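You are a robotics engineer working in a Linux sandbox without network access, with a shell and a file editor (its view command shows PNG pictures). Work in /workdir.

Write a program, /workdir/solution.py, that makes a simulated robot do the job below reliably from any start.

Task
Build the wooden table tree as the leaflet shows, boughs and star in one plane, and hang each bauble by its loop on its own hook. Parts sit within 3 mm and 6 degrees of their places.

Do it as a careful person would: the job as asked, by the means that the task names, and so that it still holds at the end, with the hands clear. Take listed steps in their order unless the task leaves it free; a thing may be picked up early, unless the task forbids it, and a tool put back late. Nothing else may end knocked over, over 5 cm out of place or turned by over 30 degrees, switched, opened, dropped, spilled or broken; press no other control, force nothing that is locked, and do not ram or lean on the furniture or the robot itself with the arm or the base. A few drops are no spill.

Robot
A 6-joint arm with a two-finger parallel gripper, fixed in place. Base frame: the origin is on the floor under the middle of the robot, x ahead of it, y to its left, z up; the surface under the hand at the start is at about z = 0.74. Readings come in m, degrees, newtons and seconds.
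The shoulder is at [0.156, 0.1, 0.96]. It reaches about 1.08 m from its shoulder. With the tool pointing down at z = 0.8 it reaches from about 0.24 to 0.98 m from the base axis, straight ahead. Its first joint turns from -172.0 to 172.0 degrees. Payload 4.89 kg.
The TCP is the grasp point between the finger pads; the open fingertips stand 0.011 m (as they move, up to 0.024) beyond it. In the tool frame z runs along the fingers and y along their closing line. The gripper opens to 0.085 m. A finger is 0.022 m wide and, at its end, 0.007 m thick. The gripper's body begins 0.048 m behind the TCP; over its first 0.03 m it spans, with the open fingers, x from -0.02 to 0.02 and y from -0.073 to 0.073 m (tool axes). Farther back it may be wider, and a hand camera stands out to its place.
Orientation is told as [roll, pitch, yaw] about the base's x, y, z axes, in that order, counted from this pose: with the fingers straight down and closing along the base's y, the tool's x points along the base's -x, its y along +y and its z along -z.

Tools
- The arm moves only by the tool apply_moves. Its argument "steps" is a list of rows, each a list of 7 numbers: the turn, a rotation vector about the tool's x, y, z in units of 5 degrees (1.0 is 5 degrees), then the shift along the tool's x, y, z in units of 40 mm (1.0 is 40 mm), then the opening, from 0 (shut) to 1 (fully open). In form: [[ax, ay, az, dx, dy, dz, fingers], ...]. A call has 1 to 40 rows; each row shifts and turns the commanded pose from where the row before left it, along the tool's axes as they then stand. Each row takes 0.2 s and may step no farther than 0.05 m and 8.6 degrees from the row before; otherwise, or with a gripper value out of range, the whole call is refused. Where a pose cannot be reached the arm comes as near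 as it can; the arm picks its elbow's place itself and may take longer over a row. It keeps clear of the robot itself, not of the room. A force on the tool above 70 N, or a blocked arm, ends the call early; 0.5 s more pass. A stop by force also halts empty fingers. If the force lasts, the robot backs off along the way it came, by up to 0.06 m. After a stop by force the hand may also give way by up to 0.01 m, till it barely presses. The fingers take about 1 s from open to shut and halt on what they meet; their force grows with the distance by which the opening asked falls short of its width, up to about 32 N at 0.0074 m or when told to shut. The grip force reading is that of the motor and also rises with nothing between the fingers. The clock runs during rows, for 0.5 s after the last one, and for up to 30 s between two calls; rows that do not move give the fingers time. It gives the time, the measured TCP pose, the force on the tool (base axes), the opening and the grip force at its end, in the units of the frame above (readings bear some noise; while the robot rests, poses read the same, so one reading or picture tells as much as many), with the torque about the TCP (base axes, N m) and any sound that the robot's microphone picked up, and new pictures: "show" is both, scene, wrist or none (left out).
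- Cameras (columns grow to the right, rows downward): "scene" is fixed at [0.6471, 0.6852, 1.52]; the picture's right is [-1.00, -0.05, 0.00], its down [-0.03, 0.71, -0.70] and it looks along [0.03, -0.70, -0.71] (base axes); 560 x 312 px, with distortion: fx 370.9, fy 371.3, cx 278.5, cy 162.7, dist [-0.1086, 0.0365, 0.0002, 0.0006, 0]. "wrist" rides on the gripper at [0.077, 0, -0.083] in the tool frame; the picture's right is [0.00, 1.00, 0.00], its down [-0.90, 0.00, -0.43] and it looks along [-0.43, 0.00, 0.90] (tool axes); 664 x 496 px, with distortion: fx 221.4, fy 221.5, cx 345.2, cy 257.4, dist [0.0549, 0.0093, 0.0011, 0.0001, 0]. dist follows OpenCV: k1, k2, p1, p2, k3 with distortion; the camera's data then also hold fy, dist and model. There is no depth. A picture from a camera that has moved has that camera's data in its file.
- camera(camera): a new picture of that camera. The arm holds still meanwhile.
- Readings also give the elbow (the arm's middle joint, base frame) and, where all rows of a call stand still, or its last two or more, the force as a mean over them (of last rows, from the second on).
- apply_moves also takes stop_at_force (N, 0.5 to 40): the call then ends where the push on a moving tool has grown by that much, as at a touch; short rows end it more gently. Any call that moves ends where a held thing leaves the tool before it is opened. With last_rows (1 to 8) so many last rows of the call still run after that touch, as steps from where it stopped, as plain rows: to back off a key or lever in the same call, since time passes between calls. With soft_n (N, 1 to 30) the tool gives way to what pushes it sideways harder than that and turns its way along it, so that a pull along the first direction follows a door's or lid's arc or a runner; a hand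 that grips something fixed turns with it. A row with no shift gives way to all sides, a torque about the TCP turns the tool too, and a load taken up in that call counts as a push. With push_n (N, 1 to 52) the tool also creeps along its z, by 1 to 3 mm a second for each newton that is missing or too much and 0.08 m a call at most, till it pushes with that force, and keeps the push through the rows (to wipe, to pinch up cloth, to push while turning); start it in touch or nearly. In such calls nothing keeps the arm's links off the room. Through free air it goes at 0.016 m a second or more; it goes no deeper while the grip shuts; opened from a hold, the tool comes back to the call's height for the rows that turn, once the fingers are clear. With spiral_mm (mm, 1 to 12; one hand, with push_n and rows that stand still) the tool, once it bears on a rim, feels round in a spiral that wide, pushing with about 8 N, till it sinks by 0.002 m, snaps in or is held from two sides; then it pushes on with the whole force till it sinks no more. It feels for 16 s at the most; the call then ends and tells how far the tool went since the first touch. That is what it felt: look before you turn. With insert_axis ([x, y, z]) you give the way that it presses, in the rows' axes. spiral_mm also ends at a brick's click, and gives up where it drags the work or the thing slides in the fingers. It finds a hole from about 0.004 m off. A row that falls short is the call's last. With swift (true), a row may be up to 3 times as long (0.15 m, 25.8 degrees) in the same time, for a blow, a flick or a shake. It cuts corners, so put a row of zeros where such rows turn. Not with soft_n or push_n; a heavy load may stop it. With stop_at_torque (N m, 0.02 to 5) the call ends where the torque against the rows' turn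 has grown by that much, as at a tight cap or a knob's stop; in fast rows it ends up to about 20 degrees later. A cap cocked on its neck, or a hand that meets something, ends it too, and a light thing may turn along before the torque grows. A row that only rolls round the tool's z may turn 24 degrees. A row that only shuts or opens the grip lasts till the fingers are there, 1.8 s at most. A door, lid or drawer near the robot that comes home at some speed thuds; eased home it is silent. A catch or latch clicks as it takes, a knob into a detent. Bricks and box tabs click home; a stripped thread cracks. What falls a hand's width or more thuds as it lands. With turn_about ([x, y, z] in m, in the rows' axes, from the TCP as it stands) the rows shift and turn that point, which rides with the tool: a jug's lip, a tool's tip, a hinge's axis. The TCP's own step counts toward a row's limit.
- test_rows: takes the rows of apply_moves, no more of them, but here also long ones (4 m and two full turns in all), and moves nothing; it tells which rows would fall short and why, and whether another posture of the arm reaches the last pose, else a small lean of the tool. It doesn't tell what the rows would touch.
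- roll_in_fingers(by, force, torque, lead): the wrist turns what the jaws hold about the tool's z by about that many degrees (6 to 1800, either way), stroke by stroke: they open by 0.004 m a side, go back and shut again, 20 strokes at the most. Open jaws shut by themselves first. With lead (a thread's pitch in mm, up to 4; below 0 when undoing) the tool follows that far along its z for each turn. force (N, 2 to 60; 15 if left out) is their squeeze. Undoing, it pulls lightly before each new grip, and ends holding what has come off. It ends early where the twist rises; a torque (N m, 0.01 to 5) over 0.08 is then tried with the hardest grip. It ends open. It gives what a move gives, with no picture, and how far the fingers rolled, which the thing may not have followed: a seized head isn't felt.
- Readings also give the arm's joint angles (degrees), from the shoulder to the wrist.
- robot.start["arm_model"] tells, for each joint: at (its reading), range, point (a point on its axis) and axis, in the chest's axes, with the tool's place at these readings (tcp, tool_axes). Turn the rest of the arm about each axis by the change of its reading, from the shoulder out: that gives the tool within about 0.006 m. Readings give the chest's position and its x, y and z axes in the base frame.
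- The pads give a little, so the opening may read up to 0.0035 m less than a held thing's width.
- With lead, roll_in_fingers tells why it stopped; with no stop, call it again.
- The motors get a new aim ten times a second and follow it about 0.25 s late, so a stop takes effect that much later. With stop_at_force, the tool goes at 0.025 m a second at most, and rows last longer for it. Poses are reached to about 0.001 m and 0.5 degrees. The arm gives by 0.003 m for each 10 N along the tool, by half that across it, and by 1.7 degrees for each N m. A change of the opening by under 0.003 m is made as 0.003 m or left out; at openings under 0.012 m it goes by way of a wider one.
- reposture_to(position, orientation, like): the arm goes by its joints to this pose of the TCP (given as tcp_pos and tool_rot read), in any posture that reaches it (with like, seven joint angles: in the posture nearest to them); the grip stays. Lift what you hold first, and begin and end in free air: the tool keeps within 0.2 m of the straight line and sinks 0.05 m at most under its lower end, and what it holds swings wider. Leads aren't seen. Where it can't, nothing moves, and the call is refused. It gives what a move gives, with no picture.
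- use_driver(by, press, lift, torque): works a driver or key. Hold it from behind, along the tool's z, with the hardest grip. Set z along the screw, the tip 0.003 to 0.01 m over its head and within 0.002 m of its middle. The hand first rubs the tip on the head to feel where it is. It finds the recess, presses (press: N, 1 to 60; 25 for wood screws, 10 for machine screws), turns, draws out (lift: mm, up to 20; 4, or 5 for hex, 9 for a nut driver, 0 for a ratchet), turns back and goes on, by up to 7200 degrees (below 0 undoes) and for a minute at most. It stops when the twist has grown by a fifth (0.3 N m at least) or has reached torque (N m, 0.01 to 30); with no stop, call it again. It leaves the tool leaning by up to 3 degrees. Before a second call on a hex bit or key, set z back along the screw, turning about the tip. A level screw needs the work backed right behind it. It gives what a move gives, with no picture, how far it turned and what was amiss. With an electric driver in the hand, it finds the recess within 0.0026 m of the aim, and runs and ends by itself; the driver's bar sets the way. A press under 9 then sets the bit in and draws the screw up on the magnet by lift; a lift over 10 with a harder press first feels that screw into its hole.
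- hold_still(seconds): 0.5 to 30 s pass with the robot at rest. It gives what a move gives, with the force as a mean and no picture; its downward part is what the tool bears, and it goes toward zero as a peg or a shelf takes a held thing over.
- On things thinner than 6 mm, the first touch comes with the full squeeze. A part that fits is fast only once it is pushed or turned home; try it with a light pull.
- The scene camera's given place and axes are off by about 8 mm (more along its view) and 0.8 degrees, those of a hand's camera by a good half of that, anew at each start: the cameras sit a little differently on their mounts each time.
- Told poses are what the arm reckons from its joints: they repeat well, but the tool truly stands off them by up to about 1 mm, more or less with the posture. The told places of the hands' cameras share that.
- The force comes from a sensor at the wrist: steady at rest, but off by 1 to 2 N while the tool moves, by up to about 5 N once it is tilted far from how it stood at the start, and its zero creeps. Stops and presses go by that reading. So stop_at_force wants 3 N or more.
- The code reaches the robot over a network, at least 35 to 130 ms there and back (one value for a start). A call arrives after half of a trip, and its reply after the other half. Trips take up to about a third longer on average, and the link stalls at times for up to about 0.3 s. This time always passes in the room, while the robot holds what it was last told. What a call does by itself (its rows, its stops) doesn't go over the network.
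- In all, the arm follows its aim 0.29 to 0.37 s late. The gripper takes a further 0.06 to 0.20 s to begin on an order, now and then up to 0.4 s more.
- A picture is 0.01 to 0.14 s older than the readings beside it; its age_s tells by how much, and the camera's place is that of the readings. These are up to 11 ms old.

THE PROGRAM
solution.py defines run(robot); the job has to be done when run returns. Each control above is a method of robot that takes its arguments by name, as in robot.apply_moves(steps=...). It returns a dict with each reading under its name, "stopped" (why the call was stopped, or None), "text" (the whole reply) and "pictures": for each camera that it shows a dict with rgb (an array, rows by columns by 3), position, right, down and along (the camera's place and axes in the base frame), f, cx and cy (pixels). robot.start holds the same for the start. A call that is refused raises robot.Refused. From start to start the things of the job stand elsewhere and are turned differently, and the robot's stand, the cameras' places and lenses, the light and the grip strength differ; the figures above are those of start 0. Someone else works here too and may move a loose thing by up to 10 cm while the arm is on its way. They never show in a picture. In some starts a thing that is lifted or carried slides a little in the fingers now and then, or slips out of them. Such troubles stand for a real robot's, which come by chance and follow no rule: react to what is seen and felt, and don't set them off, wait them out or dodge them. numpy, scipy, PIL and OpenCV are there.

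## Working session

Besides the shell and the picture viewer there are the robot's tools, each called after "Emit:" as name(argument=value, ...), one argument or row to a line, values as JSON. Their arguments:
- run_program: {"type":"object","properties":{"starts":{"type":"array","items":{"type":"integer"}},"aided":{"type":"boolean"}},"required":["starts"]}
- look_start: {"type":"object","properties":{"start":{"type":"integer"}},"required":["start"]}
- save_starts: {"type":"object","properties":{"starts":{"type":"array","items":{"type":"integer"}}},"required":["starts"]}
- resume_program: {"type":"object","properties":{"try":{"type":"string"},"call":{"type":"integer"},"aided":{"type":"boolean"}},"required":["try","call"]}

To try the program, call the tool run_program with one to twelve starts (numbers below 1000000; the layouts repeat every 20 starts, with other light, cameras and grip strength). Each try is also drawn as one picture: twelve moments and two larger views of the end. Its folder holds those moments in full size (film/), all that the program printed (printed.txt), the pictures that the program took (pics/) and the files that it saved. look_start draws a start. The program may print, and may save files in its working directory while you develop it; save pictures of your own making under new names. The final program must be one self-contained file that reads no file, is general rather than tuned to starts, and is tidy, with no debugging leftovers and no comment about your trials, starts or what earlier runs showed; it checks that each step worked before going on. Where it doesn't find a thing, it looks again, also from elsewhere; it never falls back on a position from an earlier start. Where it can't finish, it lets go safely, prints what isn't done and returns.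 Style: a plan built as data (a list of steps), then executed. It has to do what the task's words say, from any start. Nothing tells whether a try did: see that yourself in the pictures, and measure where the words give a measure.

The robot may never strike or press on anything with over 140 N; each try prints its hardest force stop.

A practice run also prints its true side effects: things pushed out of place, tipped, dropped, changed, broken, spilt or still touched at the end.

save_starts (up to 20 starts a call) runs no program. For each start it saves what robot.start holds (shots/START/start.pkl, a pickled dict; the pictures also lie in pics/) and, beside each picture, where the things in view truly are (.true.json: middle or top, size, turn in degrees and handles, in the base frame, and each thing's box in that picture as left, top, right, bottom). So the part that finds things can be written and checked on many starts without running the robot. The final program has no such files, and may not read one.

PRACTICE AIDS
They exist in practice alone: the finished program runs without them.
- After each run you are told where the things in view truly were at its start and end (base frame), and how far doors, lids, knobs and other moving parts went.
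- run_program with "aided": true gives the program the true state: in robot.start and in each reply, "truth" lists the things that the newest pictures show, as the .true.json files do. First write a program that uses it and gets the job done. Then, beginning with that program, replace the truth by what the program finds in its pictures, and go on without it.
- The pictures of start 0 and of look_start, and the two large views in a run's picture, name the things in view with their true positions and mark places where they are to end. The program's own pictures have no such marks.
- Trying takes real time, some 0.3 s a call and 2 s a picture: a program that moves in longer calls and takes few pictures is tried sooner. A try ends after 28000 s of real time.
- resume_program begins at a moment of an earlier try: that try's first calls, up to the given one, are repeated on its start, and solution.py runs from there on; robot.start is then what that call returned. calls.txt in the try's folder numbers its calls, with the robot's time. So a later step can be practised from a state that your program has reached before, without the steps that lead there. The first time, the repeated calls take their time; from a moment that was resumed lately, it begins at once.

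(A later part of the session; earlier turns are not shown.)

Emit:
run_program(
  starts=[280,281,282,283,284,285,286,287,288,289,290,293],
)

```text
start 280: the program ran to its end; ended at 766 s after 249 calls; force stops 0; side effects: none; picture: runs/052_start280/film.png
truly, at the start (base frame, m): round tree foot middle [0.592, 0.003, 0.758], turned 9.0 degrees; stepped tree trunk middle [0.887, -0.088, 0.878], turned -131.0 degrees; tree star middle [0.521, -0.253, 0.802], turned -133.0 degrees; long fir bough middle [0.908, 0.205, 0.757], turned 148.0 degrees; looped red bauble middle [0.413, -0.109, 0.785], turned -133.0 degrees; looped red bauble middle [0.372, -0.153, 0.785], turned -133.0 degrees; medium fir bough middle [0.799, 0.151, 0.757], turned -26.0 degrees; looped silver bauble middle [0.454, -0.148, 0.785], turned -133.0 degrees; looped silver bauble middle [0.413, -0.192, 0.785], turned -133.0 degrees; short fir bough middle [0.716, 0.101, 0.757], turned -49.0 degrees; looped blue bauble middle [0.495, -0.187, 0.785], turned -133.0 degrees; looped blue bauble middle [0.453, -0.23, 0.785], turned -133.0 degrees; dimpled bauble board middle [0.454, -0.19, 0.753], turned -133.0 degrees; tree leaflet middle [0.724, -0.321, 0.873], turned -131.0 degrees; trunk holder block middle [0.887, -0.088, 0.755], turned -131.0 degrees
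truly, at the end (base frame, m): round tree foot middle [0.592, 0.003, 0.758], turned 9.0 degrees; stepped tree trunk middle [0.592, 0.003, 0.879], turned -80.0 degrees; tree star middle [0.592, 0.002, 1.026], turned 100.0 degrees; long fir bough middle [0.592, 0.003, 0.845], turned 101.0 degrees; looped red bauble middle [0.569, 0.125, 0.81], turned 101.0 degrees; looped red bauble middle [0.615, -0.12, 0.81], turned -80.0 degrees; medium fir bough middle [0.592, 0.003, 0.909], turned 101.0 degrees; looped silver bauble middle [0.609, -0.088, 0.875], turned -78.0 degrees; looped silver bauble middle [0.574, 0.093, 0.874], turned 100.0 degrees; short fir bough middle [0.592, 0.002, 0.973], turned 100.0 degrees; looped blue bauble middle [0.603, -0.058, 0.938], turned -80.0 degrees; looped blue bauble middle [0.581, 0.062, 0.938], turned 99.0 degrees; dimpled bauble board middle [0.454, -0.19, 0.753], turned -133.0 degrees; tree leaflet middle [0.724, -0.321, 0.873], turned -131.0 degrees
Setback: stopped in row 5: the held thing left the tool; the commanded pose is now the measured one.
Setback: stopped in row 7: the held thing left the tool; the commanded pose is now the measured one.
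The tree is built and its baubles hang.

start 281: the program ran to its end; ended at 598 s after 200 calls; force stops 0; side effects: none; picture: runs/052_start281/film.png
truly, at the start (base frame, m): round tree foot middle [0.526, 0.037, 0.758], turned -34.0 degrees; stepped tree trunk middle [0.888, 0.033, 0.878], turned -116.0 degrees; tree star middle [0.475, -0.221, 0.802], turned -138.0 degrees; long fir bough middle [0.888, 0.288, 0.757], turned -69.0 degrees; looped red bauble middle [0.378, -0.07, 0.785], turned -138.0 degrees; looped red bauble middle [0.333, -0.111, 0.785], turned -138.0 degrees; medium fir bough middle [0.807, 0.209, 0.757], turned -48.0 degrees; looped silver bauble middle [0.415, -0.112, 0.785], turned -138.0 degrees; looped silver bauble middle [0.371, -0.152, 0.785], turned -138.0 degrees; short fir bough middle [0.694, 0.175, 0.757], turned -84.0 degrees; looped blue bauble middle [0.453, -0.153, 0.785], turned -138.0 degrees; looped blue bauble middle [0.409, -0.193, 0.785], turned -138.0 degrees; trunk holder block middle [0.888, 0.033, 0.755], turned -116.0 degrees; dimpled bauble board middle [0.413, -0.153, 0.753], turned -138.0 degrees
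truly, at the end (base frame, m): round tree foot middle [0.526, 0.035, 0.758], turned -35.0 degrees; stepped tree trunk middle [0.526, 0.035, 0.879], turned -125.0 degrees; tree star middle [0.526, 0.035, 1.026], turned 146.0 degrees; long fir bough middle [0.526, 0.035, 0.845], turned -35.0 degrees; looped red bauble middle [0.424, 0.107, 0.81], turned -39.0 degrees; looped red bauble middle [0.629, -0.037, 0.81], turned 145.0 degrees; medium fir bough middle [0.526, 0.035, 0.909], turned -35.0 degrees; looped silver bauble middle [0.451, 0.089, 0.875], turned 146.0 degrees; looped silver bauble middle [0.602, -0.018, 0.874], turned -34.0 degrees; short fir bough middle [0.526, 0.035, 0.973], turned -35.0 degrees; looped blue bauble middle [0.476, 0.07, 0.938], turned 145.0 degrees; looped blue bauble middle [0.576, 0.0, 0.938], turned -34.0 degrees; dimpled bauble board middle [0.413, -0.154, 0.753], turned -138.0 degrees; tree leaflet middle [0.759, -0.269, 0.873], turned -144.0 degrees
The tree is built and its baubles hang.

start 282: the program ran to its end; ended at 579 s after 196 calls; force stops 0; side effects: none; picture: runs/052_start282/film.png
truly, at the start (base frame, m): round tree foot middle [0.62, -0.054, 0.758], turned -74.0 degrees; stepped tree trunk middle [0.805, 0.011, 0.878], turned -133.0 degrees; tree star middle [0.564, -0.31, 0.802], turned -135.0 degrees; long fir bough middle [0.856, 0.173, 0.757], turned -51.0 degrees; looped red bauble middle [0.459, -0.164, 0.785], turned -135.0 degrees; looped red bauble middle [0.416, -0.207, 0.785], turned -135.0 degrees; medium fir bough middle [0.77, 0.167, 0.757], turned -45.0 degrees; looped silver bauble middle [0.498, -0.204, 0.785], turned -135.0 degrees; looped silver bauble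 middle [0.456, -0.246, 0.785], turned -135.0 degrees; short fir bough middle [0.662, 0.164, 0.757], turned -59.0 degrees; looped blue bauble middle [0.538, -0.243, 0.785], turned -135.0 degrees; looped blue bauble middle [0.496, -0.286, 0.785], turned -135.0 degrees; dimpled bauble board middle [0.498, -0.245, 0.753], turned -135.0 degrees
truly, at the end (base frame, m): round tree foot middle [0.619, -0.054, 0.758], turned -74.0 degrees; stepped tree trunk middle [0.619, -0.054, 0.879], turned -74.0 degrees; tree star middle [0.619, -0.055, 1.026], turned 106.0 degrees; long fir bough middle [0.619, -0.054, 0.845], turned -74.0 degrees; looped red bauble middle [0.584, 0.065, 0.81], turned 106.0 degrees; looped red bauble middle [0.654, -0.174, 0.81], turned -76.0 degrees; medium fir bough middle [0.619, -0.055, 0.909], turned -74.0 degrees; looped silver bauble middle [0.594, 0.035, 0.874], turned 106.0 degrees; looped silver bauble middle [0.644, -0.144, 0.874], turned -75.0 degrees; short fir bough middle [0.619, -0.054, 0.973], turned -75.0 degrees; looped blue bauble middle [0.603, 0.004, 0.938], turned 105.0 degrees; looped blue bauble middle [0.635, -0.113, 0.938], turned -75.0 degrees; dimpled bauble board middle [0.498, -0.245, 0.753], turned -135.0 degrees; tree leaflet middle [0.796, -0.29, 0.873], turned -135.0 degrees; trunk holder block middle [0.805, 0.011, 0.755], turned -133.0 degrees
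The tree is built and its baubles hang.

start 283: the program ran to its end; ended at 743 s after 232 calls; force stops 0; side effects: none; picture: runs/052_start283/film.png
truly, at the start (base frame, m): round tree foot middle [0.73, -0.077, 0.758], turned 106.0 degrees; stepped tree trunk middle [0.938, 0.016, 0.878], turned -138.0 degrees; tree star middle [0.569, -0.226, 0.802], turned -121.0 degrees; long fir bough middle [0.993, 0.191, 0.757], turned 107.0 degrees; looped red bauble middle [0.432, -0.11, 0.785], turned -121.0 degrees; looped red bauble middle [0.402, -0.162, 0.785], turned -121.0 degrees; medium fir bough middle [0.807, 0.197, 0.757], turned -50.0 degrees; looped silver bauble middle [0.48, -0.139, 0.785], turned -121.0 degrees; looped silver bauble middle [0.45, -0.19, 0.785], turned -121.0 degrees; short fir bough middle [0.627, 0.098, 0.757], turned 60.0 degrees; looped blue bauble middle [0.529, -0.167, 0.785], turned -121.0 degrees; looped blue bauble middle [0.498, -0.219, 0.785], turned -121.0 degrees
truly, at the end (base frame, m): round tree foot middle [0.73, -0.077, 0.758], turned 106.0 degrees; stepped tree trunk middle [0.73, -0.077, 0.879], turned -164.0 degrees; tree star middle [0.73, -0.077, 1.026], turned -163.0 degrees; long fir bough middle [0.73, -0.077, 0.845], turned -165.0 degrees; looped red bauble middle [0.61, -0.11, 0.811], turned -163.0 degrees; looped red bauble middle [0.849, -0.043, 0.81], turned -162.0 degrees; medium fir bough middle [0.73, -0.077, 0.909], turned 16.0 degrees; looped silver bauble middle [0.64, -0.103, 0.874], turned -164.0 degrees; looped silver bauble middle [0.819, -0.052, 0.874], turned 17.0 degrees; short fir bough middle [0.73, -0.077, 0.973], turned 16.0 degrees; looped blue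 bauble middle [0.789, -0.061, 0.938], turned 15.0 degrees; looped blue bauble middle [0.672, -0.094, 0.938], turned -164.0 degrees; trunk holder block middle [0.938, 0.016, 0.755], turned -138.0 degrees; tree leaflet middle [0.869, -0.274, 0.873], turned -135.0 degrees; dimpled bauble board middle [0.493, -0.181, 0.753], turned -120.0 degrees
Setback: stopped in row 6: the held thing left the tool; the commanded pose is now the measured one.
Setback: the red bauble 2's loop is off the line of its hook.
The tree is built and its baubles hang.

start 284: the program ran to its end; ended at 638 s after 212 calls; force stops 0; side effects: none; picture: runs/052_start284/film.png
truly, at the start (base frame, m): round tree foot middle [0.578, -0.181, 0.758], turned -25.0 degrees; stepped tree trunk middle [0.857, -0.097, 0.878], turned -136.0 degrees; tree star middle [0.509, -0.408, 0.802], turned -130.0 degrees; long fir bough middle [0.783, 0.116, 0.757], turned 138.0 degrees; looped red bauble middle [0.392, -0.272, 0.785], turned -130.0 degrees; looped red bauble middle [0.354, -0.319, 0.785], turned -130.0 degrees; medium fir bough middle [0.705, 0.085, 0.757], turned -63.0 degrees; looped silver bauble middle [0.435, -0.308, 0.785], turned -130.0 degrees; looped silver bauble middle [0.397, -0.354, 0.785], turned -130.0 degrees; short fir bough middle [0.664, -0.001, 0.757], turned -40.0 degrees; looped blue bauble middle [0.478, -0.344, 0.785], turned -130.0 degrees; looped blue bauble middle [0.44, -0.39, 0.785], turned -130.0 degrees; dimpled bauble board middle [0.438, -0.35, 0.753], turned -130.0 degrees; tree leaflet middle [0.761, -0.397, 0.873], turned -135.0 degrees
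truly, at the end (base frame, m): round tree foot middle [0.578, -0.182, 0.758], turned -25.0 degrees; stepped tree trunk middle [0.578, -0.182, 0.879], turned -115.0 degrees; tree star middle [0.578, -0.182, 1.026], turned 65.0 degrees; long fir bough middle [0.578, -0.182, 0.845], turned -115.0 degrees; looped red bauble middle [0.525, -0.296, 0.81], turned 66.0 degrees; looped red bauble middle [0.63, -0.069, 0.81], turned -115.0 degrees; medium fir bough middle [0.578, -0.182, 0.909], turned 66.0 degrees; looped silver bauble middle [0.539, -0.267, 0.874], turned -114.0 degrees; looped silver bauble middle [0.616, -0.097, 0.874], turned -115.0 degrees; short fir bough middle [0.578, -0.182, 0.973], turned 65.0 degrees; looped blue bauble middle [0.552, -0.238, 0.938], turned -114.0 degrees; looped blue bauble middle [0.604, -0.127, 0.939], turned 65.0 degrees; dimpled bauble board middle [0.439, -0.35, 0.753], turned -130.0 degrees; tree leaflet middle [0.761, -0.397, 0.873], turned -135.0 degrees
Setback: stopped in row 1: the held thing left the tool; the commanded pose is now the measured one.
The tree is built and its baubles hang.

start 285: the program ran to its end; ended at 671 s after 230 calls; force stops 0; side effects: none; picture: runs/052_start285/film.png
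truly, at the start (base frame, m): round tree foot middle [0.33, -0.472, 0.758], turned 138.0 degrees; stepped tree trunk middle [0.524, -0.571, 0.878], turned -151.0 degrees; tree star middle [0.132, -0.665, 0.802], turned -173.0 degrees; long fir bough middle [0.723, -0.547, 0.757], turned -113.0 degrees; looped red bauble middle [0.14, -0.486, 0.785], turned -173.0 degrees; looped red bauble middle [0.08, -0.493, 0.785], turned -173.0 degrees; medium fir bough middle [0.63, -0.469, 0.757], turned -90.0 degrees; looped silver bauble middle [0.147, -0.542, 0.785], turned -173.0 degrees; looped silver bauble middle [0.087, -0.549, 0.785], turned -173.0 degrees; short fir bough middle [0.533, -0.404, 0.757], turned 72.0 degrees; looped blue bauble middle [0.153, -0.597, 0.785], turned -173.0 degrees; looped blue bauble middle [0.094, -0.605, 0.785], turned -173.0 degrees; dimpled bauble board middle [0.12, -0.574, 0.753], turned -173.0 degrees; tree leaflet middle [0.307, -0.819, 0.873], turned 180.0 degrees
truly, at the end (base frame, m): round tree foot middle [0.33, -0.472, 0.758], turned 138.0 degrees; stepped tree trunk middle [0.33, -0.472, 0.879], turned -133.0 degrees; tree star middle [0.33, -0.472, 1.026], turned -44.0 degrees; long fir bough middle [0.33, -0.472, 0.845], turned -43.0 degrees; looped red bauble middle [0.239, -0.386, 0.81], turned 138.0 degrees; looped red bauble middle [0.42, -0.557, 0.81], turned 138.0 degrees; medium fir bough middle [0.33, -0.472, 0.909], turned -43.0 degrees; looped silver bauble middle [0.263, -0.408, 0.875], turned 138.0 degrees; looped silver bauble middle [0.397, -0.536, 0.874], turned 136.0 degrees; short fir bough middle [0.33, -0.472, 0.973], turned 137.0 degrees; looped blue bauble middle [0.286, -0.43, 0.938],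 turned 136.0 degrees; looped blue bauble middle [0.374, -0.514, 0.938], turned 137.0 degrees; trunk holder block middle [0.524, -0.571, 0.755], turned -151.0 degrees
Setback: stopped in row 6: the held thing left the tool; the commanded pose is now the measured one.
Setback: the silver bauble 2's loop is off the line of its hook.
The tree is built and its baubles hang.

start 286: the program ran to its end; ended at 699 s after 233 calls; force stops 0; side effects: none; picture: runs/052_start286/film.png
truly, at the start (base frame, m): round tree foot middle [0.629, -0.082, 0.758], turned -87.0 degrees; stepped tree trunk middle [0.852, 0.022, 0.878], turned -142.0 degrees; tree star middle [0.487, -0.27, 0.802], turned -144.0 degrees; long fir bough middle [0.843, 0.248, 0.757], turned -41.0 degrees; looped red bauble middle [0.408, -0.109, 0.785], turned -144.0 degrees; looped red bauble middle [0.359, -0.144, 0.785], turned -144.0 degrees; medium fir bough middle [0.752, 0.176, 0.757], turned 124.0 degrees; looped silver bauble middle [0.441, -0.155, 0.785], turned -144.0 degrees; looped silver bauble middle [0.392, -0.19, 0.785], turned -144.0 degrees; short fir bough middle [0.692, 0.15, 0.757], turned -44.0 degrees; looped blue bauble middle [0.474, -0.2, 0.785], turned -144.0 degrees; looped blue bauble middle [0.425, -0.235, 0.785], turned -144.0 degrees; dimpled bauble board middle [0.434, -0.196, 0.753], turned -144.0 degrees; tree leaflet middle [0.781, -0.294, 0.873], turned -135.0 degrees
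truly, at the end (base frame, m): round tree foot middle [0.627, -0.083, 0.758], turned -87.0 degrees; stepped tree trunk middle [0.627, -0.083, 0.879], turned -177.0 degrees; tree star middle [0.627, -0.083, 1.026], turned -178.0 degrees; long fir bough middle [0.627, -0.083, 0.845], turned 2.0 degrees; looped red bauble middle [0.503, -0.088, 0.81], turned 2.0 degrees; looped red bauble middle [0.752, -0.079, 0.81], turned -178.0 degrees; medium fir bough middle [0.627, -0.083, 0.909], turned -177.0 degrees; looped silver bauble middle [0.535, -0.088, 0.874], turned -178.0 degrees; looped silver bauble middle [0.72, -0.079, 0.874], turned 2.0 degrees; short fir bough middle [0.628, -0.083, 0.973], turned 3.0 degrees; looped blue bauble middle [0.567, -0.086, 0.938], turned -178.0 degrees; looped blue bauble middle [0.688, -0.081, 0.938], turned 3.0 degrees; trunk holder block middle [0.852, 0.022, 0.755], turned -142.0 degrees; tree leaflet middle [0.781, -0.294, 0.873], turned -135.0 degrees; dimpled bauble board middle [0.434, -0.196, 0.753], turned -144.0 degrees
The tree is built and its baubles hang.

start 287: the program ran to its end; ended at 624 s after 199 calls; force stops 0; side effects: none; picture: runs/052_start287/film.png
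truly, at the start (base frame, m): round tree foot middle [0.554, -0.084, 0.758], turned -19.0 degrees; stepped tree trunk middle [0.833, -0.005, 0.878], turned -152.0 degrees; tree star middle [0.475, -0.347, 0.802], turned -131.0 degrees; long fir bough middle [0.832, 0.209, 0.757], turned 111.0 degrees; looped red bauble middle [0.361, -0.209, 0.785], turned -131.0 degrees; looped red bauble middle [0.321, -0.254, 0.785], turned -131.0 degrees; medium fir bough middle [0.713, 0.158, 0.757], turned -32.0 degrees; looped silver bauble middle [0.403, -0.246, 0.785], turned -131.0 degrees; looped silver bauble middle [0.364, -0.291, 0.785], turned -131.0 degrees; short fir bough middle [0.654, 0.04, 0.757], turned -36.0 degrees; looped blue bauble middle [0.445, -0.282, 0.785], turned -131.0 degrees; looped blue bauble middle [0.406, -0.328, 0.785], turned -131.0 degrees; dimpled bauble board middle [0.405, -0.287, 0.753], turned -131.0 degrees; tree leaflet middle [0.73, -0.344, 0.873], turned -137.0 degrees
truly, at the end (base frame, m): round tree foot middle [0.555, -0.084, 0.758], turned -20.0 degrees; stepped tree trunk middle [0.555, -0.084, 0.879], turned -110.0 degrees; tree star middle [0.554, -0.084, 1.026], turned -110.0 degrees; long fir bough middle [0.554, -0.084, 0.845], turned -109.0 degrees; looped red bauble middle [0.513, -0.202, 0.81], turned -110.0 degrees; looped red bauble middle [0.596, 0.034, 0.81], turned -109.0 degrees; medium fir bough middle [0.554, -0.084, 0.909], turned 71.0 degrees; looped silver bauble middle [0.523, -0.171, 0.874], turned -110.0 degrees; looped silver bauble middle [0.585, 0.004, 0.874], turned -109.0 degrees; short fir bough middle [0.555, -0.084, 0.973], turned -109.0 degrees; looped blue bauble middle [0.575, -0.027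, 0.938], turned 71.0 degrees; looped blue bauble middle [0.534, -0.142, 0.938], turned 71.0 degrees
The tree is built and its baubles hang.

start 288: the program ran to its end; ended at 618 s after 199 calls; force stops 0; side effects: none; picture: runs/052_start288/film.png
truly, at the start (base frame, m): round tree foot middle [0.647, -0.015, 0.758], turned -138.0 degrees; stepped tree trunk middle [0.945, -0.035, 0.878], turned -142.0 degrees; tree star middle [0.488, -0.224, 0.802], turned -145.0 degrees; long fir bough middle [0.859, 0.255, 0.757], turned -52.0 degrees; looped red bauble middle [0.411, -0.062, 0.785], turned -145.0 degrees; looped red bauble middle [0.361, -0.097, 0.785], turned -145.0 degrees; medium fir bough middle [0.83, 0.171, 0.757], turned -55.0 degrees; looped silver bauble middle [0.443, -0.108, 0.785], turned -145.0 degrees; looped silver bauble middle [0.394, -0.143, 0.785], turned -145.0 degrees; short fir bough middle [0.692, 0.141, 0.757], turned -58.0 degrees; looped blue bauble middle [0.475, -0.154, 0.785], turned -145.0 degrees; looped blue bauble middle [0.426, -0.188, 0.785], turned -145.0 degrees
truly, at the end (base frame, m): round tree foot middle [0.647, -0.015, 0.758], turned -138.0 degrees; stepped tree trunk middle [0.647, -0.015, 0.879], turned -48.0 degrees; tree star middle [0.647, -0.015, 1.026], turned -137.0 degrees; long fir bough middle [0.647, -0.014, 0.845], turned 41.0 degrees; looped red bauble middle [0.554, -0.097, 0.81], turned 42.0 degrees; looped red bauble middle [0.741, 0.068, 0.81], turned -142.0 degrees; medium fir bough middle [0.647, -0.014, 0.909], turned 42.0 degrees; looped silver bauble middle [0.578, -0.076, 0.874], turned -139.0 degrees; looped silver bauble middle [0.717, 0.047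, 0.874], turned -138.0 degrees; short fir bough middle [0.647, -0.014, 0.973], turned 41.0 degrees; looped blue bauble middle [0.602, -0.055, 0.938], turned -138.0 degrees; looped blue bauble middle [0.693, 0.025, 0.938], turned 41.0 degrees; dimpled bauble board middle [0.435, -0.149, 0.753], turned -145.0 degrees; tree leaflet middle [0.746, -0.242, 0.873], turned -128.0 degrees
The tree is built and its baubles hang.

start 289: the program ran to its end; ended at 735 s after 226 calls; force stops 0; side effects: none; picture: runs/052_start289/film.png
truly, at the start (base frame, m): round tree foot middle [0.633, -0.118, 0.758], turned -68.0 degrees; stepped tree trunk middle [0.822, -0.04, 0.878], turned -130.0 degrees; tree star middle [0.54, -0.307, 0.802], turned -137.0 degrees; long fir bough middle [0.893, 0.156, 0.757], turned -38.0 degrees; looped red bauble middle [0.44, -0.158, 0.785], turned -137.0 degrees; looped red bauble middle [0.396, -0.199, 0.785], turned -137.0 degrees; medium fir bough middle [0.813, 0.114, 0.757], turned -29.0 degrees; looped silver bauble middle [0.478, -0.199, 0.785], turned -137.0 degrees; looped silver bauble middle [0.435, -0.24, 0.785], turned -137.0 degrees; short fir bough middle [0.581, 0.084, 0.757], turned 29.0 degrees; looped blue bauble middle [0.517, -0.239, 0.785], turned -137.0 degrees; looped blue bauble middle [0.473, -0.281, 0.785], turned -137.0 degrees; dimpled bauble board middle [0.476, -0.24, 0.753], turned -137.0 degrees
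truly, at the end (base frame, m): round tree foot middle [0.634, -0.118, 0.758], turned -68.0 degrees; stepped tree trunk middle [0.634, -0.118, 0.879], turned -69.0 degrees; tree star middle [0.634, -0.118, 1.026], turned -159.0 degrees; long fir bough middle [0.634, -0.118, 0.845], turned 20.0 degrees; looped red bauble middle [0.517, -0.161, 0.81], turned -160.0 degrees; looped red bauble middle [0.751, -0.075, 0.81], turned -158.0 degrees; medium fir bough middle [0.634, -0.118, 0.909], turned 21.0 degrees; looped silver bauble middle [0.547, -0.152, 0.874], turned -158.0 degrees; looped silver bauble middle [0.72, -0.084, 0.874], turned 22.0 degrees; short fir bough middle [0.634, -0.118, 0.973], turned 21.0 degrees; looped blue bauble middle [0.691, -0.096, 0.938], turned 20.0 degrees; looped blue bauble middle [0.578, -0.14, 0.938], turned -159.0 degrees; dimpled bauble board middle [0.477, -0.241, 0.753], turned -137.0 degrees; tree leaflet middle [0.796, -0.29, 0.873], turned -135.0 degrees; trunk holder block middle [0.822, -0.04, 0.755], turned -130.0 degrees
The tree is built and its baubles hang.

start 290: the program ran to its end; ended at 620 s after 205 calls; force stops 0; side effects: none; picture: runs/052_start290/film.png
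truly, at the start (base frame, m): round tree foot middle [0.553, -0.127, 0.758], turned -51.0 degrees; stepped tree trunk middle [0.899, -0.095, 0.878], turned -107.0 degrees; tree star middle [0.453, -0.309, 0.802], turned -135.0 degrees; long fir bough middle [0.965, 0.091, 0.757], turned -46.0 degrees; looped red bauble middle [0.348, -0.163, 0.785], turned -135.0 degrees; looped red bauble middle [0.306, -0.206, 0.785], turned -135.0 degrees; medium fir bough middle [0.782, 0.116, 0.757], turned 164.0 degrees; looped silver bauble middle [0.388, -0.203, 0.785], turned -135.0 degrees; looped silver bauble middle [0.346, -0.245, 0.785], turned -135.0 degrees; short fir bough middle [0.715, 0.008, 0.757], turned -36.0 degrees; looped blue bauble middle [0.428, -0.242, 0.785], turned -135.0 degrees; looped blue bauble middle [0.385, -0.285, 0.785], turned -135.0 degrees; dimpled bauble board middle [0.387, -0.244, 0.753], turned -135.0 degrees; tree leaflet middle [0.737, -0.367, 0.873], turned -139.0 degrees
truly, at the end (base frame, m): round tree foot middle [0.553, -0.128, 0.758], turned -51.0 degrees; stepped tree trunk middle [0.552, -0.128, 0.879], turned -141.0 degrees; tree star middle [0.552, -0.128, 1.026], turned -142.0 degrees; long fir bough middle [0.552, -0.128, 0.845], turned 39.0 degrees; looped red bauble middle [0.455, -0.206, 0.81], turned -145.0 degrees; looped red bauble middle [0.65, -0.05, 0.81], turned 38.0 degrees; medium fir bough middle [0.552, -0.128, 0.909], turned -141.0 degrees; looped silver bauble middle [0.48, -0.186, 0.874], turned -142.0 degrees; looped silver bauble middle [0.625, -0.069, 0.874], turned 38.0 degrees; short fir bough middle [0.552, -0.128, 0.973], turned -141.0 degrees; looped blue bauble middle [0.599, -0.089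, 0.939], turned 38.0 degrees; looped blue bauble middle [0.505, -0.166, 0.938], turned -142.0 degrees; dimpled bauble board middle [0.387, -0.244, 0.753], turned -135.0 degrees
The tree is built and its baubles hang.

start 293: the program ran to its end; ended at 622 s after 198 calls; force stops 0; side effects: none; picture: runs/052_start293/film.png
truly, at the start (base frame, m): round tree foot middle [0.273, -0.504, 0.758], turned -162.0 degrees; stepped tree trunk middle [0.474, -0.698, 0.878], turned -168.0 degrees; tree star middle [0.054, -0.553, 0.802], turned 180.0 degrees; long fir bough middle [0.576, -0.542, 0.757], turned 97.0 degrees; looped red bauble middle [0.084, -0.376, 0.785], turned 180.0 degrees; looped red bauble middle [0.024, -0.376, 0.785], turned 180.0 degrees; medium fir bough middle [0.506, -0.512, 0.757], turned -95.0 degrees; looped silver bauble middle [0.084, -0.432, 0.785], turned 180.0 degrees; looped silver bauble middle [0.024, -0.432, 0.785], turned 180.0 degrees; short fir bough middle [0.424, -0.469, 0.757], turned -102.0 degrees; looped blue bauble middle [0.084, -0.488, 0.785], turned 180.0 degrees; looped blue bauble middle [0.024, -0.488, 0.785], turned 180.0 degrees; dimpled bauble board middle [0.054, -0.461, 0.753], turned 180.0 degrees; tree leaflet middle [0.166, -0.782, 0.873], turned 177.0 degrees
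truly, at the end (base frame, m): round tree foot middle [0.273, -0.504, 0.758], turned -163.0 degrees; stepped tree trunk middle [0.273, -0.504, 0.879], turned -163.0 degrees; tree star middle [0.273, -0.504, 1.026], turned 17.0 degrees; long fir bough middle [0.273, -0.504, 0.845], turned -162.0 degrees; looped red bauble middle [0.154, -0.542, 0.81], turned 18.0 degrees; looped red bauble middle [0.392, -0.466, 0.81], turned -162.0 degrees; medium fir bough middle [0.273, -0.504, 0.909], turned 17.0 degrees; looped silver bauble middle [0.184, -0.532, 0.874], turned 13.0 degrees; looped silver bauble middle [0.361, -0.476, 0.874], turned -162.0 degrees; short fir bough middle [0.273, -0.504, 0.973], turned 17.0 degrees; looped blue bauble middle [0.215, -0.522, 0.938], turned 17.0 degrees; looped blue bauble middle [0.331, -0.486, 0.938], turned -162.0 degrees; dimpled bauble board middle [0.054, -0.463, 0.753], turned 180.0 degrees; tree leaflet middle [0.166, -0.782, 0.873], turned 177.0 degrees
Setback: there is no clear way.
The tree is built and its baubles hang.
```

```bash
cd /workdir; ls runs/052_start280 runs/052_start280/film | head -40; for s in 280 283 284 285 293; do echo == $s; grep -n -i "left the\|thud\|sound" runs/052_start$s/calls.txt | cut -c1-260 | head -5; done; sed -n 1,4p runs/052_start280/calls.txt | cut -c1-300
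```

```text
runs/052_start280:
calls.txt
film
film.png
pics
printed.txt
solution.py

runs/052_start280/film:
00_0s.png
01_25s.png
02_71s.png
03_95s.png
04_137s.png
05_175s.png
06_232s.png
07_300s.png
08_372s.png
09_467s.png
10_628s.png
11_766s.png
== 280
== 283
== 284
== 285
== 293
1 1.5 s apply_moves
2 3.1 s apply_moves
3 5.7 s apply_moves
4 9.1 s apply_moves
```

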